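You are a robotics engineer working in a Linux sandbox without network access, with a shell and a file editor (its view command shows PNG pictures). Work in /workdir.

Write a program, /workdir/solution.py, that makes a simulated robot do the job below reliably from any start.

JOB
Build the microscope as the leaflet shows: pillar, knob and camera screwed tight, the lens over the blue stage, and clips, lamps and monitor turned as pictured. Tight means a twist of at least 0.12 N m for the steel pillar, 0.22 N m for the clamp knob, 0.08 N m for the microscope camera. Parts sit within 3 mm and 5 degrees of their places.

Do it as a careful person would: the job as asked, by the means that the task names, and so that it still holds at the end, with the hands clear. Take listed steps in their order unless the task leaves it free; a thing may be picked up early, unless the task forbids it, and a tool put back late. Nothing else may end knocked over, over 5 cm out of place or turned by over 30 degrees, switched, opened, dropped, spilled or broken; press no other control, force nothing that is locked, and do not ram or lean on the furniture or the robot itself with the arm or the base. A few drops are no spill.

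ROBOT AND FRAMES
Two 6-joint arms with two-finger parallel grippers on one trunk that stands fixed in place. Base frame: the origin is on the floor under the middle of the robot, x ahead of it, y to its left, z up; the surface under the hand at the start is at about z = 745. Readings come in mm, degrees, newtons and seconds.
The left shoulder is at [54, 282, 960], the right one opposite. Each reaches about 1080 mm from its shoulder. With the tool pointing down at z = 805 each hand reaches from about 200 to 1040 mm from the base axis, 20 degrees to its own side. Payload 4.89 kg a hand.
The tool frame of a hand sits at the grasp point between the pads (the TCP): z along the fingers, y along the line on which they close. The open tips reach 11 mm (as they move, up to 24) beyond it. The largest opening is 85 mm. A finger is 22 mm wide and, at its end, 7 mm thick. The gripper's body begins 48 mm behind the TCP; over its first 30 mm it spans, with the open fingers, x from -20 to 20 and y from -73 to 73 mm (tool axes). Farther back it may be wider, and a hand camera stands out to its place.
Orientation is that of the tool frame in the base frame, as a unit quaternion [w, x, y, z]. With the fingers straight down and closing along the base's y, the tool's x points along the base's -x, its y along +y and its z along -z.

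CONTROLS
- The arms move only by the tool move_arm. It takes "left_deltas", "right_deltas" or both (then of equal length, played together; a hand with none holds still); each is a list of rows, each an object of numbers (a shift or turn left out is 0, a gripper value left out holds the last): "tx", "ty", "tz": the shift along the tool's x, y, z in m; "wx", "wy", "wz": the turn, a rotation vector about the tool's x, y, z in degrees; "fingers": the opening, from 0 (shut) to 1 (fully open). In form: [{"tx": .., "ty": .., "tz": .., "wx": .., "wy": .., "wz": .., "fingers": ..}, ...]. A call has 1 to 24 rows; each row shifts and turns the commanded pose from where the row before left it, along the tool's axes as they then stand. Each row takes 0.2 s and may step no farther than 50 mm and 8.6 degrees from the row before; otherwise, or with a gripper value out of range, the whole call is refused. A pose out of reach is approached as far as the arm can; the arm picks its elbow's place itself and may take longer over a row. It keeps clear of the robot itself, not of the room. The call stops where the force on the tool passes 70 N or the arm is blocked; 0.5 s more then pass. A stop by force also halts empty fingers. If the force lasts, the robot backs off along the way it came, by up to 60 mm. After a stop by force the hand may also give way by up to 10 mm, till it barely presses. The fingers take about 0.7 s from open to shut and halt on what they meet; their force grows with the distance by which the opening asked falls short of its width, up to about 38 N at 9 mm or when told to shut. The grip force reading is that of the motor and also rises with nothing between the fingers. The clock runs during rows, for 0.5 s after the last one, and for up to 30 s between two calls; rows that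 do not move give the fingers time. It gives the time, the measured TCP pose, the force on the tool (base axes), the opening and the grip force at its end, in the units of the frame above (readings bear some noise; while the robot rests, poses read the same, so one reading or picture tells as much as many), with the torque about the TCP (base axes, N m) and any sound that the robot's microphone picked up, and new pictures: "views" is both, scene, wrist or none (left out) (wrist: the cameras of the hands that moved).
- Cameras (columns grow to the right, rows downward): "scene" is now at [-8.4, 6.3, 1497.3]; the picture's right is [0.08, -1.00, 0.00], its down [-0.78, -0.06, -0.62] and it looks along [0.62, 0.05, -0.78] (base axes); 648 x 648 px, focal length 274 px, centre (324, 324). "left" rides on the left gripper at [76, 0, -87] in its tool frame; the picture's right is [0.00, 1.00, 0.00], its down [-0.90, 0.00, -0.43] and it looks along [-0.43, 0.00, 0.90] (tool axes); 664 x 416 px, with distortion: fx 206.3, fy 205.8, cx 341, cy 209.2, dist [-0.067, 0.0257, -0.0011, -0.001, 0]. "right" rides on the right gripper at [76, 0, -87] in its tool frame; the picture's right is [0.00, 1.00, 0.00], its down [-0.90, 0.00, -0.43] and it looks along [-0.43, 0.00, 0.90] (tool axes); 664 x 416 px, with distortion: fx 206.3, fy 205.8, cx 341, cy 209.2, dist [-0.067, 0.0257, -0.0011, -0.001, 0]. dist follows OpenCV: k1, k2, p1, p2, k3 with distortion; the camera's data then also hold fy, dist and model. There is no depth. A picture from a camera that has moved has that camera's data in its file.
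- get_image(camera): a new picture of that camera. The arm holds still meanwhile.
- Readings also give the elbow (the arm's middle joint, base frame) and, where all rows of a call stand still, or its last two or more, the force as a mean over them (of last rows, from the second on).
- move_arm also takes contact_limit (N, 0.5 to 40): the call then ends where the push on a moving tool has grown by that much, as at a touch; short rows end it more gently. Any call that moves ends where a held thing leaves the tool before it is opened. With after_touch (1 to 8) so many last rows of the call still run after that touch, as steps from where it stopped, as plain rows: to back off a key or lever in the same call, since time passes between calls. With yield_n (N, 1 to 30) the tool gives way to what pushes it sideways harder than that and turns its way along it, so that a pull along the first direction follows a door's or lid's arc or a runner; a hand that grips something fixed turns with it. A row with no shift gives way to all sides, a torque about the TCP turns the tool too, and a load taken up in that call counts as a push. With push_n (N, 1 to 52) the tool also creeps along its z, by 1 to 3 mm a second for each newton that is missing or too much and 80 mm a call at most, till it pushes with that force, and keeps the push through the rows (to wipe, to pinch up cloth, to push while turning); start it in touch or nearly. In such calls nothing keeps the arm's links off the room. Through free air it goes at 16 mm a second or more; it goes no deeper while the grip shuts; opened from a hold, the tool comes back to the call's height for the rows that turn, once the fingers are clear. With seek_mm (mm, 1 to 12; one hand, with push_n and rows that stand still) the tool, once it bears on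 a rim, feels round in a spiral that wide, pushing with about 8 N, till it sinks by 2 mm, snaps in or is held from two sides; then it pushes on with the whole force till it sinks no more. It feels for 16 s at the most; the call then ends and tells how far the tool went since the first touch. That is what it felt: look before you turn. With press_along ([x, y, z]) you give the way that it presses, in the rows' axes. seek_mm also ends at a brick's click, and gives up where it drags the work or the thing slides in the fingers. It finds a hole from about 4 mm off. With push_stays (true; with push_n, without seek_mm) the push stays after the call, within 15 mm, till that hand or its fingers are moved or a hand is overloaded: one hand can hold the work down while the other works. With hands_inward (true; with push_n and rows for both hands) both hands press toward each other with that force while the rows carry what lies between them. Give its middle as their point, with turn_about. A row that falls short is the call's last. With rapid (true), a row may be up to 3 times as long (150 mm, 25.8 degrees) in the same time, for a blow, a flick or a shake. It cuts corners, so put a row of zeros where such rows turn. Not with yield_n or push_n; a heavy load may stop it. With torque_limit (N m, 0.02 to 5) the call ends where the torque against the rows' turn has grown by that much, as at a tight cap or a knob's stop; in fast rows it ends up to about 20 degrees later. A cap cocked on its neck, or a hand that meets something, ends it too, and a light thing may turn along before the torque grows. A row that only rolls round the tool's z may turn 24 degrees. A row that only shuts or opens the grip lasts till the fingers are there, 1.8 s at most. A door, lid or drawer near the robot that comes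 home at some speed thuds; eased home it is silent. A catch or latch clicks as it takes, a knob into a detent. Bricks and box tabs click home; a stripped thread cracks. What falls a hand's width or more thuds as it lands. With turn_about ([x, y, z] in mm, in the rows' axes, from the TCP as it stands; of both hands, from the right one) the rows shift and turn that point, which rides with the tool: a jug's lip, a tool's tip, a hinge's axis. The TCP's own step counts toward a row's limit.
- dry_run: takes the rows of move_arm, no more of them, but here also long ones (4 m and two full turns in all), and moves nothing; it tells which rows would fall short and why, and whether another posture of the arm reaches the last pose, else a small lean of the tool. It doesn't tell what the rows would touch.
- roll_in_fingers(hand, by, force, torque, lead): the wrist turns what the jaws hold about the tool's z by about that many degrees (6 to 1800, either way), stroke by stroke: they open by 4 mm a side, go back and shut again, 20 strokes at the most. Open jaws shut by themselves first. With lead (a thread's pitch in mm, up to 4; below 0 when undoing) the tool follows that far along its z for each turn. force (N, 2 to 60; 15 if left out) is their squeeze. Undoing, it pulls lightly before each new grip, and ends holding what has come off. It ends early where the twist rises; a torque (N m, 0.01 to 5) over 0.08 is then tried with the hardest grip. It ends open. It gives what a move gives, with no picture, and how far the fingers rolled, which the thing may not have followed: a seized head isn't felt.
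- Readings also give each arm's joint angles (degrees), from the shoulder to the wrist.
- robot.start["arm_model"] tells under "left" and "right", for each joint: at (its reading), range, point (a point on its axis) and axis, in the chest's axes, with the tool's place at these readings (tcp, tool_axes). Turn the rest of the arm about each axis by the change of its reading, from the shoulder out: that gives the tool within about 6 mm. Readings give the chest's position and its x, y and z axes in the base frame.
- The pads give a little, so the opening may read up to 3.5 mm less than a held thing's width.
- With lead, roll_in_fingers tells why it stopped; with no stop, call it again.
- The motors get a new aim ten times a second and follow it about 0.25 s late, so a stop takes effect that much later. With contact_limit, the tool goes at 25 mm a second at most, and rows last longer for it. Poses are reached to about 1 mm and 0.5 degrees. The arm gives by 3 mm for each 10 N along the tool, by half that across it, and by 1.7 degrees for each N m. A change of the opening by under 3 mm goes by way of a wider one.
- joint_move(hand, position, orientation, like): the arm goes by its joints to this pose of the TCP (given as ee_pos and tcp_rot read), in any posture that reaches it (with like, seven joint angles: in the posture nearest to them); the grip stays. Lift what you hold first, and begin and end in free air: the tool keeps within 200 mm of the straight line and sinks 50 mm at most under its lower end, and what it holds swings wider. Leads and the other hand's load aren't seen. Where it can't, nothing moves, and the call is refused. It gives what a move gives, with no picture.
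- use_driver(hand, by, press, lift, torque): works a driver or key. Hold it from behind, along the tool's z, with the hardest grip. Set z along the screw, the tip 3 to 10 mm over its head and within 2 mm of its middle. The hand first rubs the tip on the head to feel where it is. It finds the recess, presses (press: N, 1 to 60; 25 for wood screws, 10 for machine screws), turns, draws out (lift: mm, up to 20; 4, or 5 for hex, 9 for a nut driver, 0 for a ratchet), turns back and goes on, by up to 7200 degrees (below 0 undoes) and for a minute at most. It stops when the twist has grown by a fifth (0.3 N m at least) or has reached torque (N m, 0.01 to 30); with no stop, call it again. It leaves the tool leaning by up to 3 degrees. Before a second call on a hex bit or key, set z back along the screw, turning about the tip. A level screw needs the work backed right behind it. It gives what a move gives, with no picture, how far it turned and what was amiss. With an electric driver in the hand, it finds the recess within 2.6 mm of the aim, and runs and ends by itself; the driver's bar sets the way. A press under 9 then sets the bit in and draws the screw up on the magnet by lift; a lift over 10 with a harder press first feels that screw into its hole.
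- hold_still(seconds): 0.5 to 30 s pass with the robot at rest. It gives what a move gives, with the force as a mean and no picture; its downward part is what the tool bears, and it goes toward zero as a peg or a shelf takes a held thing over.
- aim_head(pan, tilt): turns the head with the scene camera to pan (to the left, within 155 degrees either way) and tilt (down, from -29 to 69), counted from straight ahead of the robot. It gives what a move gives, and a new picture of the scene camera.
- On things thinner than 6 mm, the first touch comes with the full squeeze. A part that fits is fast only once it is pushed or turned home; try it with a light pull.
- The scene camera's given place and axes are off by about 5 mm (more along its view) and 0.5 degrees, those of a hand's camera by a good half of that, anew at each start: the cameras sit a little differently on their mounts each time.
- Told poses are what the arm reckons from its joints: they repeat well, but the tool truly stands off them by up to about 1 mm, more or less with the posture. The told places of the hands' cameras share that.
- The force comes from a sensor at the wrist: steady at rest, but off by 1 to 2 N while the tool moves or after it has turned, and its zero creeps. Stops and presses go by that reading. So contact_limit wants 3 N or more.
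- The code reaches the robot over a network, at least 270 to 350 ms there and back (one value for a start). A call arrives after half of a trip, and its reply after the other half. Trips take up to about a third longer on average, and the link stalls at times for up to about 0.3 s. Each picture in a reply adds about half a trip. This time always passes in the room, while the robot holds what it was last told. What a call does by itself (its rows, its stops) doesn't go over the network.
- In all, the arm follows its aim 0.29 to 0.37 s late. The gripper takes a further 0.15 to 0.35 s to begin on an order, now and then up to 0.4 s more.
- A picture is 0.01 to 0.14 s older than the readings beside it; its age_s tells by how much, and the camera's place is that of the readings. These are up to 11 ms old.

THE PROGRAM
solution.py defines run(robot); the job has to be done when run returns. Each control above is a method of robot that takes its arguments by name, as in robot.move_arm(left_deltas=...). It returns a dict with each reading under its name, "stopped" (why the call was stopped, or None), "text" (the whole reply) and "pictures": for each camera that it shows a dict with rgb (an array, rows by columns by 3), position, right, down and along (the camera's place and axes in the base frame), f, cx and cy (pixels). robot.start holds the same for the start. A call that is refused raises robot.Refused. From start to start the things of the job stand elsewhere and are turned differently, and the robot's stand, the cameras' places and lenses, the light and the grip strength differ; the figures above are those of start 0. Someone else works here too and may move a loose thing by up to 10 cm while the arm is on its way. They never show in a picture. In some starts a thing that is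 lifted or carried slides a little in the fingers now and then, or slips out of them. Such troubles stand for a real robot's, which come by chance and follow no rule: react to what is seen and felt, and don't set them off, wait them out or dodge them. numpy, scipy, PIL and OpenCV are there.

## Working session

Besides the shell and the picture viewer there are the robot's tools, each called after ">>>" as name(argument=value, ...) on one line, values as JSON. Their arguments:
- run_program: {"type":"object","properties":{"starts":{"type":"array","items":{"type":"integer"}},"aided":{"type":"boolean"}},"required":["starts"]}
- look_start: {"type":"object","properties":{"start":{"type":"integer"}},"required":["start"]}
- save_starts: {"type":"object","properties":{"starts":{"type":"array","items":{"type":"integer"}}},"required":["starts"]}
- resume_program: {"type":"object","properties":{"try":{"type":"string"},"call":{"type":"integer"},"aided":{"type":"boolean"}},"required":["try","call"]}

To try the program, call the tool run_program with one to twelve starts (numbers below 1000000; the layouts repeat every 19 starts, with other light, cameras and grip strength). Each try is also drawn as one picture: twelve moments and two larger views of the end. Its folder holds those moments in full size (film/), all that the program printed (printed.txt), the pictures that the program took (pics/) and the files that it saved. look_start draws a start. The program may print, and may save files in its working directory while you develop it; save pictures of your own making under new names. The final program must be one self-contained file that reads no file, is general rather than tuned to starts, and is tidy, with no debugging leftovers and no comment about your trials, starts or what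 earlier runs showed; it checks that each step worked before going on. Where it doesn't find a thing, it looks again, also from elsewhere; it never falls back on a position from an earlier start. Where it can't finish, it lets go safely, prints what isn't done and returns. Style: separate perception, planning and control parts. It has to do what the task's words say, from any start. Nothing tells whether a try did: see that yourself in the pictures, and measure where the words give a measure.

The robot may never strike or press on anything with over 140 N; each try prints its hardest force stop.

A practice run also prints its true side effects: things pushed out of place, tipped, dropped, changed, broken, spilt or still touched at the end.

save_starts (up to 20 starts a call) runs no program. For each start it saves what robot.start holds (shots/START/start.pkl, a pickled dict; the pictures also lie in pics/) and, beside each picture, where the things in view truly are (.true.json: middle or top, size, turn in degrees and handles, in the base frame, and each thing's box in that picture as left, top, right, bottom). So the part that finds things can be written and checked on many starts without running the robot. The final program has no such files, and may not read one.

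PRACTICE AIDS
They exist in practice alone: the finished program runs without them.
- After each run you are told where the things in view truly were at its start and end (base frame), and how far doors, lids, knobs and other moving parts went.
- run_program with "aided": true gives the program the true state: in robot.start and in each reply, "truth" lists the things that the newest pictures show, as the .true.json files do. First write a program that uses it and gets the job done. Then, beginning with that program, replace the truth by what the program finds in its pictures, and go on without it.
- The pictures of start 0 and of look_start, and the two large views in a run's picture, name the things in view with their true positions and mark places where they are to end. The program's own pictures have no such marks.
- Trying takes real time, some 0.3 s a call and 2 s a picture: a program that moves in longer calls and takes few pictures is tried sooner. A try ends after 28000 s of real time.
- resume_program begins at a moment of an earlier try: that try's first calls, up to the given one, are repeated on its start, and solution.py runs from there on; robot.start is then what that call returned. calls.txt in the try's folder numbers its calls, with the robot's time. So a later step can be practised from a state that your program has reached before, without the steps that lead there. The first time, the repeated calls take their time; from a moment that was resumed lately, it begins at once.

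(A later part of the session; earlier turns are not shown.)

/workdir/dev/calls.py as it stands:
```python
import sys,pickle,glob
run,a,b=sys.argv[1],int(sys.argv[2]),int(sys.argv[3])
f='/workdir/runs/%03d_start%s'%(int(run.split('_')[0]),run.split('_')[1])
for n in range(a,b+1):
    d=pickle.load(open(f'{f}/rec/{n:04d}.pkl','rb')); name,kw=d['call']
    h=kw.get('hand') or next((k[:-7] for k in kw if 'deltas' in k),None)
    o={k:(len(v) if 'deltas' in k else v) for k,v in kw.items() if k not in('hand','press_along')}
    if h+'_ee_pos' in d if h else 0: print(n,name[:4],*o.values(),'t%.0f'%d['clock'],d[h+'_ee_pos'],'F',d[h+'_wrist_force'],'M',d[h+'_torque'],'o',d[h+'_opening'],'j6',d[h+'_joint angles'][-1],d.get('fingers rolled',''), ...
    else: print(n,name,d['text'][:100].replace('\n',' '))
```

```bash
cd /workdir && cat src/e_*.py
```

```text
# ======================================================================================
# Perception: what stands where
# ======================================================================================

FLOOR_PLAY = np.array([16, 16, 0.001, 0.001, 0.001, 20])
LEVEL_PLAY = np.array([8, 8, 0.3, 0.01, 0.01, 15])
FREE_PLAY = np.array([8, 8, 6, 25, 25, 20])
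BASE_PLAY = np.array([6, 6, 0.3, 0.001, 0.001, 4])
KEPT_PLAY = np.diag([0.2, 0.1, 0.03, 0.1, 0.3, 4])
SWINGS = np.diag([0, 0, 0, 0, 10, 12])[4:]
WIDE_SEARCH = (7, 5, 4, 3, 2, 1.5)
POSSIBLE, CERTAIN = 0.22, 0.42      # scores of a thing's likeness
WALL_GAP = 30


@dataclass(eq=False)
class Thing(Body):
    kind: Kind = None
    slot: Slot = None       # where it is built in
    score: float = 0.0      # how well the last views of it agreed with its pose
    tight: bool = False
    set_downs: int = 0
    mishaps: int = 0

    def at(self, pose):
        return Body(self.shape, pose)

    def seated_play(self, rise, yaw):
        aside, tilt = self.kind.play
        return np.array([aside, aside, rise, tilt, tilt, yaw * bool(self.kind.period)])


def thing_of(kind, pose):
    return Thing(kind.shape, pose, kind)


def canonical(kind, pose):
    """Among the poses that look the same, the one whose z and y axes point most nearly up."""
    if kind.reversible and pose[2, 2] < 0:
        pose = pose @ turn(180 * X, kind.shape.middle * Z)
    if abs(pose[2, 2]) < 0.999:
        pose = pose @ kind.spin_near(heading(pose[2, :2]) - 90)
    return pose


def rocked(body):
    """The body's pose, tipped either way about its two level main axes so that its ends move by a finger's width."""
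    spread = (body.skin() - body.middle) * [1, 1, 0]
    return [turn(sign * axis * min(25, 550 / np.abs(np.cross(axis, spread)).max()), body.middle) @ body.pose
            for axis in np.linalg.eigh(spread.T @ spread)[1].T[1:] for sign in (-1, 1)]


def visible_share(body, view, others):
    return view.sees(carry(body.pose, thinned(body.shape.skin, 23)), others).mean()


def best_views(body, views, others, count=4):
    near = sorted(views, key=lambda view: norm(view.eye - body.middle))[:3 * count]
    worth = {view: (visible_share(body, view, others) / max(norm(view.eye - body.middle), 170)) ** 2 for view in near}
    best = sorted(near, key=worth.get, reverse=True)[:count]
    return [view for view in best if worth[view] >= 0.12 * worth[best[0]]]


def colour_at(view, colour, points, others):
    """How well those of the points that the view sees show a colour, from 0 to 1."""
    return sample(colours_of(view)[colour], view.project(points)[None])[0][view.sees(points, others)] / 255


def colour_match(body, views, others):
    """How well the visible parts of a body show their colours."""
    matches = []
    for solid, skin in zip(body.shape.solids, body.shape.skins):
        if solid.colour:
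            points = thinned(skin, 24)
            points = carry(body.pose, points + 2.5 * unit(skin.mean(0) - points))
            match = np.concatenate([colour_at(view, solid.colour, points, others) for view in views] + [[0.4] * 2]).mean()
            matches.append(max(match, 0.3 if solid.colour == "steel" else 0.05))
    return float(np.exp(np.log(matches).mean()))


def resemblance(kind, body, views, others):
    return agreement(body, views, others) / kind.clarity * np.sqrt(colour_match(body, views, others))


def screen_faces_backward(monitor, views, others):
    """Whether the side of the monitor that should be its dark screen looks like its white back."""
    vote = 0.0
    for view in views:
        side = unit(view.eye - monitor.middle) @ monitor.pose[:3, 1]
        face = [(x, 8.5 * np.sign(side), z) for x in range(-40, 41, 10) for z in (72, 84, 96)]
        vote += side * abs(side) * (colour_at(view, "white", carry(monitor.pose, face), others) - 0.2).sum()
    return vote < 0


class World:
    """The table in its corner of the room, and the things on it."""

    def __init__(self, overview):
        learn_table_colour([overview])
        rough = candidates(TABLE, Evidence([overview], (100, -900), (1250, 900), 8), [0], 1)[0][1]
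        pose = fit(Body(TABLE.shape, rough), [overview], FLOOR_PLAY).pose
        self.table = thing_of(TABLE, frame(pose[:3, 0] * np.sign(pose[0, 0]), Z, [*pose[:2, 3], TABLE_HEIGHT]))
        self.things = [thing_of(BASE, self.table.pose)]

    def all_of(self, *kinds):
        return [thing for thing in self.things if thing.kind in kinds]

    @property
    def base(self):
        return self.all_of(BASE)[0]

    @property
    def boards(self):
        return self.all_of(*HOLDERS)

    @property
    def floors(self):
        return [self.table] + self.all_of(BASE, *HOLDERS)

    @property
    def assembly(self):
        return [self.base] + [thing for thing in self.things if thing.slot]

    @property
    def loose_parts(self):
        return [thing for thing in self.things if thing.kind.grips and not thing.slot]

    def loose(self, kind):
        return [thing for thing in self.loose_parts if thing.kind is kind]

    def missing(self):
        """The kinds of the parts whose places are not known."""
        kinds = [slot.kind for slot in LEAFLET_STEPS]
        return [kind for kind in SEARCH_ORDER for _ in range(kinds.count(kind) - len(self.all_of(kind)))]

    def built_in(self, slot):
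        return next((thing for thing in self.things if thing.slot is slot), None)

    def seat(self, slot):
        """Where a slot's part belongs, given where its host is."""
        host = self.all_of(slot.host)[0].pose
        return (host if slot.host.period else frame(self.base.pose[:3, 0], Z, host[:3, 3])) @ slot.seat

    def around(self, thing, reach=160):
        return [other for other in self.things
                if other is not thing and norm(other.middle - thing.middle) < reach + other.shape.reach]

    def screens(self, thing):
        """The things that may hide this one."""
        return [other for other in self.around(thing) if other.kind not in HOLDERS]

    def table_area(self):
        skin = self.table.skin()
        return skin.min(0) - 30, skin.max(0) + 10

    def floor_heights(self, points, grown=0.0):
        """The height of the table, board, rail or base under each point."""
        heights = np.full(len(points), TABLE_HEIGHT)
        for floor in self.floors:
            for solid in (solid for solid in floor.shape.solids if isinstance(solid, Block)):
                pose = floor.pose @ solid.pose
                over = (np.abs(carry(inverse(pose), points)[:, :2]) < solid.half[:2] + grown).all(1)
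                heights[over] = np.maximum(heights[over], pose[2, 3] + solid.half[2])
        return heights

    def laid_flat(self, kind, pose):
        """The nearest pose in which the part lies flat on what is under it."""
        pose = canonical(kind, pose)
        rest = max(kind.rests, key=lambda r: r[2, :3] @ pose[2, :3])
        pose = swing(pose[:3, :3] @ rest[2, :3], Z, carry(pose, kind.shape.middle)) @ pose
        skin = carry(pose, kind.shape.skin)
        return shift(z=-(skin[:, 2] - self.floor_heights(skin, -1.5)).min()) @ pose

    def likeness(self, thing, pose, views, others):
        """How much the views look like this part at this pose; nothing if another thing is already there."""
        body, core = thing.at(pose), carry(pose, thing.shape.core)
        if any(np.mean(other.distance(core) < 0) > 0.25 for other in self.around(thing)):
            return 0.0
        shown = min(1, sum(visible_share(body, view, others) for view in views) / min(len(views) * 0.6, 1.5))
        return np.sqrt(shown) * resemblance(thing.kind, body, views, others)

    def may_lean(self, thing, others):
        skin = thing.skin()
        return np.ptp(self.floor_heights(skin, 4)) > 2 or any(other.distance(skin).min() < 3 for other in others)

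    def recognise(self, thing, views):
        """Fits a loose part where it is thought to be, and scores it. It lies flat unless the views show it to lean."""
        kind, others = thing.kind, self.screens(thing)
        views = best_views(thing, views, others)

        def fits_from(pose):
            level = fit(thing.at(pose), views, LEVEL_PLAY, others, searches=WIDE_SEARCH[:2])
            free = fit(level, views, FREE_PLAY, others, searches=WIDE_SEARCH[1:])
            flat = fit(thing.at(self.laid_flat(kind, free.pose)), views, LEVEL_PLAY, others, searches=WIDE_SEARCH[2:])
            leans = np.ptp((free.skin() - flat.skin())[:, 2]) > 7 and self.may_lean(flat, others)
            doubts = (flat, 0), (free, 0.03 if leans else 0.12)
            return [(self.likeness(thing, body.pose, views, others) - doubt + 0.02 * (body.pose[2, 2] > 0.7), body.pose)
                    for body, doubt in doubts]

        def improve(starts):
            before = thing.score
            for score, pose in itertools.chain(*[fits_from(start) for start in starts]):
                if score > thing.score:
                    thing.score, thing.pose = score, canonical(kind, pose)
            return thing.score > before + 0.02

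        thing.score = 0.0
        improve([thing.pose])
        for _ in range(3):
            starts = [thing.pose @ twin for twin in kind.twins] + (rocked(thing) if self.may_lean(thing, others) else [])
            if thing.score < 0.8 * POSSIBLE or not improve(starts):
                break
        if kind is MONITOR and screen_faces_backward(thing, views, others):
            thing.pose = thing.pose @ turn(180 * Z)
        return thing

    def guesses(self, kind, evidence):
        """Rough poses for a part: on its peg, on the table or what lies on it, and fallen on the built-in focus arm."""
        for board in self.boards:
            if HOLDERS[board.kind][0] is kind:
                yield from (board.pose @ turn(angle * Z) @ HOLDERS[board.kind][1] for angle in (0, 180))
        ranked = candidates(kind, evidence, (0, 10, 19), 10)
        yield from (pose for rough, pose in ranked if rough > 0.5 * ranked[0][0])
        for perch in (thing for thing in self.all_of(FOCUS_ARM) if thing.slot):
            aloft = Evidence(evidence.views, perch.middle - 110, perch.middle + 110, 2.5, self.carried_by(perch)[1:])
            yield from (pose for _, pose in candidates(kind, aloft, [perch.middle[2] + 4 - TABLE_HEIGHT], 3))

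    def find(self, kind, evidence, refuted):
        """The likeliest part of this kind among what the evidence leaves unexplained, or None."""
        tried = []
        for pose in self.guesses(kind, evidence):
            tried.append(self.recognise(thing_of(kind, pose), evidence.views))
            if any(guess.kind is kind and norm(guess.middle - tried[-1].middle) < 12 for guess in refuted):
                tried[-1].score *= 0.6
            if tried[-1].score > CERTAIN + 0.05:
                break
        return max((thing for thing in tried if thing.score > POSSIBLE), key=lambda thing: thing.score, default=None)

    def take_stock(self, views, refuted=()):
        """Adds those of the missing parts that the views seem to show, and gives them."""
        found, evidence = [], None
        for kind in self.missing():
            if evidence is None or found and kind in (PILLAR, KNOB, CLIP):
                known = [Body(t.shape.fittings, t.pose) if t in self.floors else t for t in self.things]
                evidence = Evidence(views, *self.table_area(), 2.5, known)
            thing = self.find(kind, evidence, refuted)
            if thing:
                self.things.append(thing)
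                found.append(thing)
                self.turn_board_to(thing)
        return found

    def turn_board_to(self, thing):
        """A board looks alike both ways round, but for the part that stands on its peg."""
        for board in self.boards:
            kind, peg = HOLDERS[board.kind]
            turned = board.pose @ turn(180 * Z)
            if kind is thing.kind and gap(turned @ peg, thing.pose)[0] < gap(board.pose @ peg, thing.pose)[0]:
                board.pose = turned

    def read_overview(self, view, held):
        """Forgets the loose parts, and roughly places leaflet, base and boards by a picture of the head's camera."""
        evidence = Evidence([view], *self.table_area(), 5)
        leaflet, base = (fit(Body(kind.shape.slab, candidates(kind, evidence, [0], 1)[0][1]), [view], FLOOR_PLAY)
                         for kind in (LEAFLET, BASE))
        self.things = [thing_of(LEAFLET, leaflet.pose), *self.assembly, *held]
        self.move(self.base, turn(180 * Z * (base.pose[:3, 0] @ self.base.pose[:3, 0] < 0), base.middle) @ base.pose)
        for _, pose in candidates(PEG_BOARD, evidence, [0], 12):
            if len(self.boards) < len(HOLDERS) and all(gap(pose, board.pose)[0] > 220 for board in self.boards):
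                self.things.append(thing_of(PEG_BOARD, pose))

    def sharpen(self, thing, views):
        """Tells by nearer views just where a large thing is and, of a board, which one it is."""
        views = views if thing is self.table else best_views(thing, views, ())
        fits = {kind: fit(Body(kind.shape.slab, thing.pose), views, FLOOR_PLAY, searches=(14, 10) + WIDE_SEARCH)
                for kind in (HOLDERS if thing.kind in HOLDERS else [thing.kind])}
        thing.kind = max(fits, key=lambda kind: agreement(fits[kind], views))
        thing.shape = thing.kind.shape
        self.move(thing, fits[thing.kind].pose)

    def orient_base(self, views):
        """Tells by its pins which way round the base stands."""
        base, play = self.base, np.array([3, 3, 2, 0.01, 0.01, 1])
        self.sharpen(base, views)
        if len(self.assembly) == 1:
            base.pose = max((base.pose, turn(180 * Z, base.middle) @ base.pose),
                            key=lambda pose: agreement(fit(Body(base.shape.fittings, pose), views, play), views))

    def carried_by(self, host):
        """A part of the assembly with all that is built on it."""
        return [host] + [rider for thing in self.things if thing.slot and thing.slot.host is host.kind
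                         for rider in self.carried_by(thing)]

    def move(self, host, pose):
        motion = pose @ inverse(host.pose)
        for thing in self.carried_by(host):
            thing.pose = motion @ thing.pose

    def confirm(self, thing, views):
        """Refits a loose part without turning it over, and scores it by the newest view."""
        others = self.screens(thing)
        play = LEVEL_PLAY * [1, 1, 1, 1, 1, bool(thing.kind.period) or abs(thing.pose[2, 2]) < 0.9]
        thing.pose = fit(thing, views, play, others).pose
        shown = visible_share(thing, views[-1], others) > 0.4
        thing.score = agreement(thing, views[-1:] if shown else views, others, slack=1.8) / thing.kind.clarity

    def track(self, thing, views):
        """Refits a part of the assembly, and before it those that it stands on."""
        if thing.slot:
            self.track(self.all_of(thing.slot.host)[0], views)
        group = self.carried_by(thing)
        others = [other for other in self.screens(thing) if other not in group]
        play, searches = (thing.seated_play(0.1, 3), (4, 3, 2, 1.5)) if thing.slot else (BASE_PLAY, WIDE_SEARCH)
        self.move(thing, motion_to_fit(group, views, play, others, thing.pose, searches) @ thing.pose)
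        thing.score = agreement(thing, views, self.screens(thing)) / thing.kind.clarity

    def track_seated(self, thing, views):
        """Fits a part that should be on its seat, but may be turned, stand too high or lie askew."""
        others, group = self.screens(thing), self.carried_by(thing)
        host = self.all_of(thing.slot.host)[0]
        on_host = inverse(host.pose) @ thing.pose
        self.things = [other for other in self.things if other not in group]
        self.track(host, views)
        self.things += group
        starts = [host.pose @ on_host @ turn(yaw * Z) for yaw in ((0, -20, 20, -40, 40) if thing.kind.period else (0,))]
        fits = [fit(thing.at(pose), views, thing.seated_play(0.8, 12), others, pose, WIDE_SEARCH) for pose in starts]
        seated = max(fits, key=lambda body: agreement(body, views, others))
        askew = fit(seated, views, FREE_PLAY / 3, others, searches=WIDE_SEARCH)
        best = askew if agreement(askew, views, others) > agreement(seated, views, others) + 0.12 else seated
        thing.score = resemblance(thing.kind, best, views, others)
        self.move(thing, best.pose)

    def gone_from(self, view):
        """The loose parts that this view would show plainly if they were still in their places."""
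        gone = []
        for thing in self.loose_parts:
            others = self.screens(thing)
            if 90 < norm(thing.middle - view.eye) < 330 and visible_share(thing, view, others) > 0.85:
                if agreement(fit(thing, [view], LEVEL_PLAY / 4, others), [view], others) < POSSIBLE * thing.kind.clarity:
                    gone.append(thing)
        return gone


def pose_in_hand(load, grip, view):
    """Where a held part is: just where it was gripped, unless the view shows that it slid. Sets its score.

    One view hardly tells distance, so only slides downward and across the line of sight are tried.
    """
    axis, end, hand = load.pose[:3, :3] @ grip.axis, carry(load.pose, grip.a), view.hand.pose
    pinch = end + axis * np.clip((carry(hand, 12 * Z) - end) @ axis, 0, grip.length)
    axes = frame(np.cross(hand[:3, 1], axis), axis, pinch)
    down, across = (np.r_[5 * unit(way @ axes[:3, :3] * [1, 0, 1]), ORIGIN]
                    for way in (-Z, np.cross(pinch - view.eye, hand[:3, 1])))

    def slid(step, way):
        start = load.at(axes @ twist(step) @ inverse(axes) @ load.pose)
        return fit(start, [view], np.vstack([KEPT_PLAY, SWINGS, way]), axes=axes, searches=WIDE_SEARCH)

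    def merit(body):
        moved = carry(body.pose @ inverse(load.pose), pinch) - pinch
        swung = angle_between(body.pose[:3, :3] @ grip.axis, axis)
        oddness = 0.025 * norm(moved * [1, 1, 0.2 if moved[2] < 0 else 1]) + 0.012 * swung
        return agreement(body, [view]) - min(oddness, 0.15)

    best = fit(load, [view], KEPT_PLAY, axes=axes, searches=(3, 2, 1.5))
    for scales in ((0.1, 1, -1), (2, -2, 3, -3, 4.5, -4.5)):
        tried = [slid(scale * step, way) for scale in scales
                 for step, way in ((down, down), (across, across), *((spin, across) for spin in SWINGS))]
        best = max([best] + tried, key=lambda body: merit(body) + 0.04 * (body is best))
        load.score = agreement(best, [view]) / load.kind.clarity
        if load.score > CERTAIN:
            break
    return best.pose
```

```bash
cd /workdir && cat src/b_*.py src/g_*.py
```

```text
# ======================================================================================
# The gripper, the kit and the leaflet's plan
# ======================================================================================

TABLE_HEIGHT = 745.0
FULL_OPENING = 85
PAD_HALF_WIDTH, PAD_LENGTH, PAD_THICKNESS = 11.0, 37.5, 7.0
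HAND_CAMERA = np.array([76.0, 0.0, -87.0])
POINTING_DOWN = frame(-X, -Z, ORIGIN)


def tip_reach(opening):
    """How far the finger tips stand beyond the TCP; they swing forward as they close."""
    return float(np.sqrt(57.5 ** 2 - (opening / 2 - 5.7) ** 2) - 32.8)


def link(a, b, half_width, half_thickness):
    a, b = np.array([0, *a]), np.array([0, *b])
    return Block((-half_width, half_width), (-half_thickness, half_thickness), (-4, norm(b - a) + 4),
                 pose=frame(X, b - a, a))


def pad_solids(opening):
    half, tip = opening / 2, tip_reach(opening)
    return [Block((-PAD_HALF_WIDTH, PAD_HALF_WIDTH), (s * half, s * (half + PAD_THICKNESS)), (tip - PAD_LENGTH, tip))
            for s in (-1, 1)]


@lru_cache(maxsize=None)
def gripper_shape(opening):
    half, tip = opening / 2, tip_reach(opening)
    solids = pad_solids(opening) + [post(-95, -72, 39, end_radius=33), Block((-18, 18), (-20, 20), (-72, -52))]
    for s in (-1, 1):
        solids += [Block((-7.5, 7.5), (s * (half + 7), s * (half + 14)), (tip - 44, tip - 7)),
                   Block((-10, 10), (s * (half + 2), s * (half + 28)), (tip - 57, tip - 44)),
                   link((s * 13.2, -77.3), (s * (half + 7.5), tip - 44.5), 19.5, 6),
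                   link((s * (56 + 0.08 * opening), -64 - 0.27 * opening), (s * (half + 25.5), tip - 51), 13.5, 7)]
    return Shape(solids, 2.5)


WRIST = Shape([post(-142, -95, 40), Block((-54, -39), (-20, 20), (-120, -84)), Block((39, 80), (-13, 13), (-135, -100)),
               Block((-14, 14), (-14, 14), (-24, 2), pose=shift(*HAND_CAMERA) @ turn(-25.5 * Y))], 4.0)
OPEN_PADS = Shape(pad_solids(FULL_OPENING), 1.5)


@dataclass
class Grip:
    """A stretch of a part, from a to b, that the pads can pinch.

    `spots` are the places for the finger tips, in mm from a, best first. Flat faces are `across` a direction.
    """
    a: tuple
    b: tuple
    width: int
    spots: tuple
    across: tuple = None
    cost: float = 0.0

    def __post_init__(self):
        self.a, self.b = np.array(self.a, float), np.array(self.b, float)
        self.length, self.axis = norm(self.b - self.a), unit(self.b - self.a)


def waist(z0, z1, width, heights, **options):
    return Grip((0, 0, z0), (0, 0, z1), width, tuple(h - z0 for h in heights), **options)


@dataclass
class Thread:
    """`torque` is the twist to give, safely above the one asked for; `press` keeps a loose host from spinning."""
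    pitch: float
    torque: float
    press: float = 0.0


UPRIGHT, UPSIDE_DOWN = np.eye(4), turn(180 * X)
ON_SIDE, ON_OTHER_SIDE = turn(90 * X), turn(-90 * X)


@dataclass(eq=False)
class Kind:
    """A kind of thing. Its frame has z up as built, and its origin under its hub."""
    name: str
    shape: Shape
    rests: tuple = (UPRIGHT,)   # the ways it can lie on a flat surface
    period: float = 360.0       # it looks the same after this turn about z; 0 if round
    reversible: bool = False    # whether either end may be up
    grips: tuple = ()
    lean: float = 16.0          # how far from its axis the tool may point when fitting it
    entry: float = 0.0          # height above its seat at which it first meets its host
    proud: float = 0.0          # height above its seat down to which the hand can push it
    play: tuple = (0.15, 0.01)  # how far it shifts and tilts on its seat
    thread: Thread = None
    balance: tuple = None       # its centre of mass, if it is heavy enough to swing in the fingers
    stands: bool = True         # whether it can stand upright without a peg
    twins: tuple = ()           # turns after which it looks much the same
    clarity: float = 1.0        # how plainly its edges show

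    def spin_near(self, angle):
        """The turn about z, nearest to this angle, after which it looks the same."""
        return turn((angle - wrap(angle, self.period) if self.period else angle) * Z)


def board(half_width, pegs, rails=()):
    solids = [Block((-half_width, half_width), (-132.5, 132.5), (0, 10), "wood")]
    solids += [post(10, top, 3, at=(x, y)) for x, y, top in pegs]
    solids += [Block((x - 2.5, x + 2.5), (-92.5 - half, -92.5 + half), (10, 18)) for x, half in rails]
    return Shape(solids, 4.0)


def lamp_solids():
    neck = [(0, 0, 31), (0, 0, 61), (2.5, 0, 67), (13, 0, 76)]
    return [post(0, 26, 8, "dark", bore=3.4, rims="a"), post(26, 31, 8, "dark", end_radius=4, rims="b"),
            *(Rod(a, b, 3, "steel", rims="") for a, b in zip(neck, neck[1:])),
            Rod((14.3, 0, 75.4), (18, 0, 72), 3.5, end_radius=7.8, rims=""),
            Rod((18, 0, 72), (30, 0, 61), 7.8, "dark", rims="b")]


TABLE = Kind("table", Shape([Block((-312, 312), (-625, 625), (-1, 0), "table")], 15.0), period=180)
LEAFLET = Kind("leaflet", Shape([Block((0, 300), (-210, 210), (-2, 0), "white", pose=turn(-62 * Y)),
                                 Block((0, 193), (-210, 210), (0, 3)),
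                                 Block((0, 270), (-210, 210), (0, 2), pose=shift(193) @ turn(-101 * Y))], 8.0))
PEG_BOARD = Kind("peg board", board(110, [(x, y, 28) for x in (-85, 20) for y in (-22.5, 42.5)] + [(-10, 109.5, 28)],
                                    [(-70, 18), (-40, 18), (41, 9), (59, 9)]), period=180)
PARTS_BOARD = Kind("parts board", board(120, [(-85, 97.5, 22)]), period=180)
BASE = Kind("base", Shape([
    Block((-85, 85), (-78.7, 127.2), (3, 19), "white", soft=2.7, corner=16), post(19, 21.4, 33, bore=29.5),
    post(19, 27, 20, at=(0, 100)), post(27, 39, 4, at=(0, 100)),
    *(post(19, 30.6, 2.7, at=(s * 52, 0)) for s in (-1, 1)), *(post(19, 36.6, 3.1, at=(s * 66, 52)) for s in (-1, 1))]))

PLATE = Kind("stage plate", Shape([post(0, 5.8, 28.5, "blue")]), rests=(UPRIGHT, ON_SIDE), period=0, reversible=True,
             grips=(waist(0, 6, 57, [2.0]),), lean=1, entry=2.4, proud=0.7, play=(0.3, 0.01))
CLIP = Kind("stage clip", Shape([post(0, 18, 7, "steel", bore=2.9), Block((5, 36), (-4.6, 4.6), (6.3, 7.3), "steel")],
                                1.5),
            rests=(UPRIGHT, ON_SIDE, ON_OTHER_SIDE, UPSIDE_DOWN, turn(-90 * Y)),
            grips=(waist(0, 18, 14, [5, 9, 12, 14, 16, 19, 22, 2]), Grip((-7, 0, 9), (7, 0, 9), 18, (7,), across=Z)),
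            entry=11.6, play=(0.2, 0.5), clarity=1.1,
            twins=(turn(180 * Z, 14.5 * X), *(turn(angle * X, 9 * Z) for angle in (90, 180, 270)),
                   *(turn(angle * Z) for angle in (-50, -25, 25, 50))))
LAMP = Kind("spot lamp", Shape(lamp_solids(), 1.5), rests=(ON_SIDE, ON_OTHER_SIDE, UPRIGHT),
            grips=(waist(0, 26, 16, [15, 18, 21, 11]), Grip((18, 0, 72), (30, 0, 61), 16, (8, 4, 12), cost=1.5),
                   waist(33, 60, 6, [46], cost=2.0)),
            lean=66, entry=17.6, play=(0.25, 1.5), stands=False,
            twins=tuple(turn(angle * Z) for angle in (-135, 135, 180)))
PILLAR = Kind("steel pillar", Shape([post(0, 130, 10, "steel", bore=4), post(130, 146, 3.7, "steel")]),
              rests=(UPRIGHT, ON_SIDE), period=0, grips=(waist(0, 130, 20, [105, 80, 65]),),
              lean=61, entry=12, proud=6, thread=Thread(1.5, 0.2), balance=(0, 0, 66), clarity=0.8)
SLEEVE = Kind("spacer sleeve", Shape([post(0, 90, 15, "dark", bore=10.5)]), rests=(UPRIGHT, ON_SIDE), period=0,
              reversible=True, grips=(waist(0, 90, 30, [78, 58, 45, 30]),), entry=146)
RING_GRIP = Grip((0, -100, 0), (0, -100, 24), 50, (8, 14), cost=4.0)
FOCUS_ARM = Kind("focus arm", Shape([
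    post(0, 40, 20, "white", bore=10.2), post(0, 24, 25, "white", at=(0, -100), bore=18),
    Block((-12, 12), (-81, -14), (0, 24), "white"), Block((14, 87), (-8, 8), (0, 13.5), "white"),
    post(13.5, 32, 3, at=(78.5, 0)), *(Rod((s * 12, -48, 12), (s * 26, -48, 12), 11, "dark") for s in (-1, 1))]),
    rests=(UPRIGHT, turn(168 * X), turn(-90 * Y)), entry=56, balance=(5, -40, 14),
    grips=(waist(0, 40, 40, [16, 26]), RING_GRIP, Grip((0, -75, 12), (0, -20, 12), 24, (35,), across=Z, cost=1.0)))
WASHER = Kind("brass washer", Shape([post(0, 3, 16.7, "brass", bore=4.2)], 1.5), rests=(UPRIGHT, ON_SIDE), period=0,
              reversible=True, grips=(waist(0, 3, 34, [-2.0]),), lean=1, entry=16, proud=2.3)
KNOB = Kind("clamp knob", Shape([post(0, 5.4, 11, "dark", bore=4, rims="a"), post(5.4, 19, 17.2, "dark", bore=4)], 1.5),
            rests=(UPRIGHT, ON_SIDE, UPSIDE_DOWN), period=0, grips=(waist(5.4, 19, 35, [5, 10, 14, 18]),),
            entry=13, proud=8, thread=Thread(1.25, 0.3), twins=(turn(180 * X, 9.5 * Z),))
LENS = Kind("zoom lens", Shape([post(0, 61, 17.3, "dark"), post(61, 73.5, 23, "steel"), post(73.5, 87, 15, "dark"),
                                post(87, 92, 12.2, "steel")]),
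            rests=(UPRIGHT, turn(85 * X), UPSIDE_DOWN), period=0,
            grips=(waist(61, 73.5, 46, [63.5]), waist(0, 58, 35, [42, 30], cost=0.3)), entry=62, play=(0.4, 0.1),
            balance=(0, 0, 50), twins=(turn(180 * X, 46 * Z),))
CAMERA = Kind("microscope camera", Shape([Block((-22, 22), (-22, 22), (6, 46), "red", soft=3),
                                          post(0, 6, 16, "steel", bore=12.3)]),
              rests=(UPRIGHT, ON_SIDE, UPSIDE_DOWN), period=90,
              grips=tuple(waist(6, 46, 44, [22, 30], across=axis) for axis in (X, Y)),
              entry=5.5, proud=2.5, thread=Thread(0.8, 0.14, press=14),
              twins=tuple(turn(spin, 26 * Z) for spin in (90 * X, -90 * X, 90 * Y, -90 * Y, 180 * X)))
MONITOR = Kind("small monitor", Shape([post(0, 50, 8, "dark", bore=3.3), Block((-54, 54), (-8, 8), (50, 118), "grey",
                                                                               soft=2)]),
               rests=(UPRIGHT, ON_SIDE, ON_OTHER_SIDE),
               grips=(waist(50, 118, 16, [92], across=Y), waist(0, 50, 16, [32, 24], cost=2.0)),
               lean=76, entry=18, play=(0.2, 1.0), balance=(0, 0, 80), stands=False)
SEARCH_ORDER = (MONITOR, FOCUS_ARM, CAMERA, PLATE, WASHER, LENS, SLEEVE, PILLAR, KNOB, LAMP, CLIP)
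HOLDERS = {PEG_BOARD: (MONITOR, shift(-10, 109.5, 10)), PARTS_BOARD: (PILLAR, shift(-85, 97.5, 10))}


@dataclass(eq=False)
class Slot:
    """A place in the microscope: a seat in the frame of a host. `slack` is the turn allowed, if the turn matters."""
    kind: Kind
    host: Kind
    seat: np.ndarray
    slack: float = None


def facing_stage(x, y):
    return shift(x, y, 19) @ turn(heading((-x, -y)) * Z)


LEAFLET_STEPS = (
    Slot(PLATE, BASE, shift(z=19)),
    *(Slot(CLIP, BASE, facing_stage(s * 52, 0), 2.5) for s in (-1, 1)),
    *(Slot(LAMP, BASE, facing_stage(s * 66, 52), 2.5) for s in (-1, 1)),
    Slot(PILLAR, BASE, shift(0, 100, 27)),
    Slot(SLEEVE, PILLAR, shift()),
    Slot(FOCUS_ARM, PILLAR, shift(z=90), 0.9),
    Slot(WASHER, FOCUS_ARM, shift(z=40)),
    Slot(KNOB, FOCUS_ARM, shift(z=43)),
    Slot(LENS, FOCUS_ARM, shift(0, -100, -37.5)),
    Slot(CAMERA, LENS, shift(z=87.5)),
    Slot(MONITOR, FOCUS_ARM, shift(78.5, 0, 13.8), 2.5))


# ======================================================================================
# Planning: free space, paths and viewpoints
# ======================================================================================

ROOMY = 12.0        # clearance beyond which more is no better
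CEILING = TABLE_HEIGHT + 430


def pointing_down(position, yaw=0.0):
    return shift(*position) @ turn(yaw * Z) @ POINTING_DOWN


def risen(pose):
    """The pose, raised above the things on the table."""
    return shift(z=np.clip(TABLE_HEIGHT + 230 - pose[2, 3], 1, 160)) @ pose


def balls(points, radius):
    return np.column_stack([points, np.broadcast_to(radius, len(points))])


@lru_cache(maxsize=None)
def hand_balls(opening):
    """The hand's skin in the tool's frame, with a margin that grows from the finger tips to the wrist."""
    points = np.vstack([gripper_shape(opening).skin, WRIST.skin])
    points = points[(points[:, 2] > -25) | (np.arange(len(points)) % 3 == 0)]
    return balls(points, 5 * ramp(points[:, 2], -10, -110))


class Space:
    """The free space for one arm: above the table, off the walls and between the bodies."""

    def __init__(self, kinematics, table, bodies):
        self.kinematics, self.table = kinematics, table
        self.boxes = [(body, skin.min(0), skin.max(0)) for body in bodies for skin in [body.skin()]]

    def room_for(self, points, radii):
        local = carry(inverse(self.table.pose), points)
        walls = self.table.shape.high[:2] + WALL_GAP
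        room = min(ROOMY, *((free - radii).min() for free in (local[:, 2], *(walls - local[:, :2]).T)))
        lows, highs = points.T - radii, points.T + radii
        lowest, highest = lows.min(1), highs.max(1)
        for body, low, high in self.boxes:
            if np.maximum(low - highest, lowest - high).max() < room:
                near = ((highs > low[:, None] - room) & (lows < high[:, None] + room)).all(0)
                room = (body.distance(points[near]) - radii[near]).min(initial=room)
        return room

    def room(self, tool, carried):
        """The least clearance of the arm and of the balls that its tool carries."""
        links = self.kinematics.links(tool)
        if links is None:
            return -np.inf
        return min(self.room_for(links[:, :3], links[:, 3]), self.room_for(carry(tool, carried[:, :3]), carried[:, 3]))

    def is_clear(self, corners, carried, margin, leaving=False):
        """Whether the way by these corners keeps the margin; when leaving a tight place, it may gain it bit by bit."""
        at_start = min(self.room(corners[0], carried) - 0.6, 0.5 * margin) if leaving else margin
        for a, b in zip(corners, corners[1:]):
            for pose in self.kinematics.route(a, b, 8 if leaving else 16, 12):
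                gained = 0.012 * margin * max(0.0, norm(pose[:3, 3] - corners[0][:3, 3]) - 25)
                if not self.room(pose, carried) > min(margin, at_start + gained):
                    return False
        return True

    def way_out(self, tool, carried, *margins):
        """Corners from the pose to one from which the tool can rise: itself, or a step aside from what overhangs."""
        steps = [(0, -length * tool[:3, 2]) for length in (35, 80)]
        steps += [(rise, carry(turn(bearing * Z), (length, 0, rise)))
                  for rise in (22, 5) for length in (35, 80) for bearing in range(0, 360, 45)]
        ways = [[tool]] + [[tool, shift(z=rise) @ tool, shift(*step) @ tool] for rise, step in steps]
        return next((corners for margin in margins for corners in ways
                     if self.is_clear(corners + [risen(corners[-1])], carried, margin, leaving=True)), None)

    def crossings(self, start, goal):
        """Ways from above one pose to above another, lowest first: straight, by open air, or with the tool righted."""
        for height in np.arange(min(max(start[2, 3], goal[2, 3]), CEILING - 1), CEILING, 30):
            a, b = (shift(z=height - pose[2, 3]) @ pose for pose in (start, goal))
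            yield [a, b]
            yield [a, pointing_down((max(self.table.pose[0, 3] - 170, 450), (a[1, 3] + b[1, 3]) / 2, height)), b]
            righted = [self.kinematics.rolled(pose[:3, 3], -Z, self.kinematics.roll_of(pose)) for pose in (a, b)]
            yield [risen(start), *righted, risen(goal)]

    def path(self, start, goal, carried):
        """The corners of a clear path that goes up, across and down, or None. From a tight start it may graze."""
        back = self.way_out(goal, carried, 10, 3, 0.5)
        out = back and self.way_out(start, carried, 10, 3, 0, -4)
        return out and next((out[1:] + across + back[::-1] for margin in (10, 3)
                             for across in self.crossings(out[-1], back[-1])
                             if self.is_clear(across, carried, margin)), None)


def viewpoints(space, carried, body, screens, eyes, start):
    """Poses of the tool for a close look at a body, best first: unhidden, near, and unlike the earlier eyes."""
    points, options = carry(body.pose, thinned(body.shape.skin, 23)), []
    for yaw, height, back in itertools.product(range(0, 360, 30), (75, 115, 165, 230, 300), (0, 45)):
        tool = pointing_down((*body.middle[:2], points[:, 2].max() + height), yaw) @ shift(x=-back)
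        eye = carry(tool, HAND_CAMERA)
        hidden = np.any([other.hides(points, eye, -0.3) for other in screens], axis=0).mean()
        alike = max((ramp(angle_between(eye - body.middle, other - body.middle), 45, 0) for other in eyes), default=0)
        rolling = abs(space.kinematics.roll_of(tool) - 0.7 * space.kinematics.roll_of(start))
        options.append((height / 150 + back / 200 + 4 * hidden + 2 * alike + rolling / 300, tool))
    return (tool for _, tool in sorted(options, key=lambda option: option[0])
            if abs(space.kinematics.roll_of(tool)) < 165 and space.room(tool, carried) >= ROOMY)
```

```bash
cd /workdir && for s in 55 53; do echo "--- $s"; awk '$1>37 && $1<135' runs/016_start$s/trace.txt | cut -c1-150 | head -42;  done
```

```text
--- 55
  40 examine  stage plate sc0.76 tilt0 err[-0.9  0.6  0.1] truetilt0
  42 plan left lean0 w57 costs 0.8 0.0 0.0 open 69 69 0.3s
  45 confirm  stage plate sc0.75 tilt0 err[-0.9  0.6  0.4] truetilt0 [ 0.1 -0. 0.3 0. -0. 0. ]
  50 pinch 57 58.0 [-0.2 -0.6  0.4]
  53 !! Mishap: the stage plate slipped out of the fingers.
  57   MOVED stage plate [ 142. -318.    3.] yaw -15.0 tilt 0 4
  60 seated  stage plate sc0.36 tilt0 err[ 4.6 -0.9 -4.1] truetilt4 off seat [ 0.2 0. -1.9 0. 0. 178.8]
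  60 ==  stage clip cpu39
  65 examine  stage clip sc0.59 tilt0 err[-0.8  0.1  0. ] truetilt0 dyaw0.7
  67 plan left lean0 w14 costs 0.2 0.0 0.0 open 26 26 0.5s
  70 confirm  stage clip sc0.63 tilt0 err[-0.7  0.1  0. ] truetilt0 dyaw0.5 [ 0. -0. 0. 0. 0. -0.2]
  75 pinch 14 13.9 [-0.2  0.1  0.3]
  79   in hand 0.61 [ 0.1 -0. 0. 0. -0.1 -0.5]
  79   track base 0.61 [-0. -0.4 0.3 -0. -0. 0. ]
  81   in hand 0.52 [-0. -0.1 -0. 0. -0. -1.1]
  81   track base 0.58 [-0.1 0.3 0.2 -0. -0. -0. ]
  83   touch 2.4 short [ 4.1 -1.5  0.5]
  83 lowered 0.9 force [ 4.1 -1.5  0.5]
  90 seated  stage clip sc0.56 tilt1 err[-0.5  0.4 -0.4] truetilt4 dyaw-0.3 off seat [-0.2 0.1 1.1 -0.4 -1.1 -2.2]
  90 ==  stage clip cpu43
  96 examine  stage clip sc0.67 tilt0 err[-0.2 -0.4  0.1] truetilt0 dyaw0.0
  98 plan left lean0 w14 costs 0.2 0.0 0.0 open 26 26 0.3s
 102 confirm  stage clip sc0.68 tilt0 err[-0.2 -0.4  0.1] truetilt0 dyaw0.0 [ 0. -0. 0. 0. -0. -0.]
 107 pinch 14 13.9 [-0.2 -0.1  0.5]
 112   in hand 0.42 [ 0.5 -0.1 0.3 -0. -0.2 7.3]
 112   track base 0.63 [ 0.5 -0.3 -0.1 -0. 0. 0.1]
 114   in hand 0.60 [-0.1 -0.1 -0. 0. -0.1 -0.3]
 114   track base 0.60 [-0.2 0.2 -0.1 -0. -0. -0. ]
 116 lowered -0.3 force [ 4.5 -2.6  5.7]
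 123 seated  stage clip sc0.46 tilt1 err[-0.8  0.1  0.6] truetilt1 dyaw0.3 off seat [ 0.2 0.1 0.2 -0. 0.6 0.4]
 123 ==  spot lamp cpu48
 128 examine  spot lamp sc0.52 tilt90 err[-0.2 -0.2  0.2] truetilt90
 130 plan left lean45 w16 costs 1.2 0.0 0.0 open 28 28 0.3s
 133 confirm  spot lamp sc0.56 tilt90 err[-0.6 -0.1  0.2] truetilt90 [-0.1 0.2 -0. -0. -0. 0.5]
--- 53
  40 examine  stage plate sc0.72 tilt0 err[-0.3  0.1  0.2] truetilt0
  42 plan left lean0 w57 costs 0.8 0.0 0.0 open 69 69 0.3s
  45 confirm  stage plate sc0.74 tilt0 err[-0.4  0.1  0.3] truetilt0 [-0.2 -0. 0.1 0. -0. 0. ]
  52 pinch 57 57.6 [-0.4  0.   2.9]
  55   in hand 0.63 [-0.1 -0. 0. 0. 0.3 -0. ]
  55   track base 0.65 [ 0.2 0. 0.2 -0. 0. 0. ]
  57   in hand 0.63 [-0.1 -0.1 0. 0. 0. 0.2]
  57   track base 0.64 [-0. -0.1 0.1 -0. 0. 0. ]
  59   touch 4.5 short [1.1 0.6 1.2]
  60   SEEK [-2.7 -1.   0.1]
  61   touch 4.6 short [-1.7  1.1 -5.2]
  62   SEEK [-1.9 -0.7 -0.4]
  63   touch 4.3 short [-1.3  0.7 -4.2]
  64   SEEK [-0.1  0.5  0. ]
  65   touch 4.3 short [ 3.3  0.8 -6.8]
  66   SEEK [ 0.8 -0.1  0.3]
  66 !! Mishap: the stage plate does not go down to its seat.
  67 ==  stage plate cpu39
  67 UNLOAD
  69   in hand 0.66 [-0.1 -0. -0. 0.2 1.6 -1.9]
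  69   track base 0.67 [-0.1 0.1 -0.2 0. 0. -0. ]
  71   in hand 0.66 [-0.1 -0.1 -0. 0. -0.2 0.2]
  71   track base 0.65 [ 0.1 -0. 0.3 -0. 0. 0. ]
  73   touch 4.6 short [-1.4 -0.6  0.4]
  74   SEEK [ 0.5 -3.8 -0.3]
  75   touch 4.5 short [ 2.3 -1.8 -2.5]
  76   SEEK [-5.1 -5.1 -1. ]
  77   touch 3.8 short [ 4.3  1.  -4.1]
  78   SEEK [ 2.5 11.1  0.5]
  79   touch 4.4 short [ 3.8 -0.4 -7.4]
  80   SEEK [-1.5 -1.1  0.3]
  80 !! Mishap: the stage plate does not go down to its seat.
  81 ==  stage plate cpu40
  81 UNLOAD
  81 set down
  84   in hand 0.60 [ -0.2 0.5 0.4 -0.3 -1.7 -11.1]
  86   touch 3.2 short [3.9 3.5 2.9]
  88 ==  stage plate cpu41
  88 MAKE ROOM
  97 stock  stage plate sc0.49 tilt0 err[-0.6  0.  -0.2] truetilt0; missing []
  97 ==  stage plate cpu41
 101 examine  stage plate sc0.72 tilt0 err[-0.6  0.1 -0.4] truetilt0
```

```bash
cd /workdir && awk '$1>100' runs/016_start53/trace.txt | grep -E 'plate|!!|SEEK|MOVED|swivel|lowered|ROOM' | cut -c1-140 | head -70; python3 dev/calls.py 16_53 45 53
```

```text
 101 examine  stage plate sc0.72 tilt0 err[-0.6  0.1 -0.4] truetilt0
 106 confirm  stage plate sc0.74 tilt0 err[-0.7  0.3 -0.4] truetilt0 [-0.1 0.2 -0. -0. -0. -0. ]
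 119   SEEK [-2.1 -0.8 -0.2]
 121   SEEK [-2.   2.4 -0.3]
 121 lowered 2.2 force [-1.8 -5.1 10.8]
 128 seated  stage plate sc0.60 tilt3 err[ 0.3  0.2 -0.8] truetilt4 off seat [ -2.7 2.7 1.4 4. -0.5 111.3]
 135 seated  stage plate sc0.64 tilt3 err[-0.1 -0.5 -0.9] truetilt4 off seat [ -2.7 2.5 1.4 4. -0.5 111.3]
 135 !! Mishap: the stage plate was not on its seat.
 136 ==  stage plate cpu45
 141 examine  stage plate sc0.59 tilt3 err[-0.  -1.2  0.4] truetilt4
 147 confirm  stage plate sc0.80 tilt3 err[ 0.1 -1.2  0.5] truetilt4 [ 0.1 0. 0. -0. 0. 0. ]
 155 !! Mishap: the stage plate slid in the fingers.
 156 ==  stage plate cpu46
 163 ==  stage plate cpu47
 168 examine  stage plate sc0.70 tilt0 err[ 0.1  0.1 -0.4] truetilt0
 173 confirm  stage plate sc0.75 tilt0 err[-0.1  0.3 -0.4] truetilt0 [-0.2 0.1 -0. -0. -0. -0. ]
 181 !! Mishap: the stage plate slid in the fingers.
 182 ==  stage plate cpu49
 188 ==  stage plate cpu49
 193 examine  stage plate sc0.72 tilt0 err[-0.8  0.1 -0.3] truetilt0
 199 confirm  stage plate sc0.76 tilt0 err[-0.9  0.1 -0.4] truetilt0 [-0.1 0. -0.1 -0. -0. -0. ]
 207 !! Mishap: the stage plate slid in the fingers.
 208 ==  stage plate cpu51
 215 ==  stage plate cpu52
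 220 examine  stage plate sc0.71 tilt0 err[-0.1  0.6 -0.4] truetilt0
 226 confirm  stage plate sc0.74 tilt0 err[-0.2  0.6 -0.6] truetilt0 [-0.1 0. -0.1 -0. -0. -0. ]
 234 !! Mishap: the stage plate slid in the fingers.
 235 ==  stage plate cpu53
 241 ==  stage plate cpu54
 246 examine  stage plate sc0.74 tilt0 err[ 0.2  0.4 -0.4] truetilt0
 252 confirm  stage plate sc0.76 tilt0 err[ 0.   0.4 -0.5] truetilt0 [-0.1 0. -0.1 -0. -0. -0. ]
 265   SEEK [-2.2  1.9 -0.1]
 267   SEEK [-1.   3.2 -0.1]
 267 lowered 2.5 force [-2.2 -2.1  8.5]
 274 seated  stage plate sc0.29 tilt0 err[ 3.8 -5.9 -4.6] truetilt4 off seat [ 0.2 -0.4 -2.4 0. 0. 81.6]
 300 lowered 2.3 force [3.2 1.  2. ]
 330 lowered -0.9 force [-3.6 -0.7 -1.4]
 391 lowered -1.0 force [6.  2.1 1.7]
 399 swivel 28.9
 415   MOVED spot lamp [ 5. -6.  0.] yaw 28.0 tilt 1 2
 467 lowered -0.6 force [2.6 0.6 1.7]
 514 lowered 6.2 force [ 3.2 -0.4  0.9]
 537   MOVED steel pillar [ 0.  0. -6.] yaw 4.0 tilt 0 0
 567 lowered -0.6 force [-0.1 -0.1  1.9]
 601 lowered -0.8 force [-0.9 -3.4  5.9]
 633 lowered 3.7 force [0.9 0.9 2.2]
 661 lowered 9.0 force [-0.1  0.   2.4]
 685   MOVED clamp knob [ 0.  0. -8.] yaw -27.0 tilt 0 0
 695 swivel -0.9
 773 lowered 1.1 force [-1.7 -1.2  3.8]
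 802 lowered 2.5 force [ 0.9 -2.3  2.9]
 806   MOVED stage clip [0. 0. 0.] yaw 3.0 tilt 5 5
 830 !! Mishap: the microscope camera did not come tight.
 891 lowered 1.1 force [-0.5 -2.   6.8]
 926 swivel -6.0
 943   MOVED stage clip [-2.  0.  0.] yaw -10.0 tilt 5 5
 945 swivel 5.9
 962   MOVED stage plate [ 1. -3.  0.] yaw -1.0 tilt 4 2
 964 swivel 4.5
 983 swivel 3.5
1002 swivel 2.8
1018   MOVED stage clip [2. 0. 0.] yaw 8.0 tilt 5 4
1018   MOVED spot lamp [0. 0. 0.] yaw 3.0 tilt 2 3
1037 !! END calls 1038 pictures 221 real 2074 cpu 181 mem 305
45 move 1 wrist t153 [475.1, 366.2, 824.9] F [0.0, 0.7, 0.8] M [-0.12, -0.01, 0.03] o 69.2 j6 1.3  
46 move 6 t156 [475.1, 366.0, 818.7] F [-0.2, 0.7, 0.9] M [-0.11, -0.01, 0.0] o 69.2 j6 1.8  
47 move 8 5.0 t158 [475.1, 366.3, 797.5] F [0.1, -0.2, 0.1] M [0.05, 0.02, 0.03] o 69.2 j6 1.8  
48 move 8 4 t161 [475.2, 365.4, 785.8] F [0.2, 0.1, -0.8] M [-0.06, 0.03, -0.01] o 69.2 j6 1.9  
49 move 2 t162 [475.3, 365.4, 785.8] F [0.1, -0.2, -0.8] M [0.0, 0.02, -0.01] o 62.4 j6 2.0  
50 move 10 3 t165 [475.0, 365.5, 781.8] F [0.1, 0.4, 0.2] M [-0.04, 0.01, 0.03] o 62.4 j6 2.0  
51 move 5 t168 [475.0, 365.5, 782.0] F [-0.2, 0.1, 3.1] M [-0.02, 0.06, 0.0] o 57.6 j6 2.0  
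52 move 1 t169 [475.0, 365.5, 782.0] F [-0.3, 0.4, 3.1] M [-0.05, 0.03, 0.0] o 57.6 j6 2.0  
53 move 12 t172 [475.4, 365.5, 804.8] F [0.2, 0.2, -0.2] M [-0.02, 0.02, -0.02] o 57.6 j6 2.0  
```

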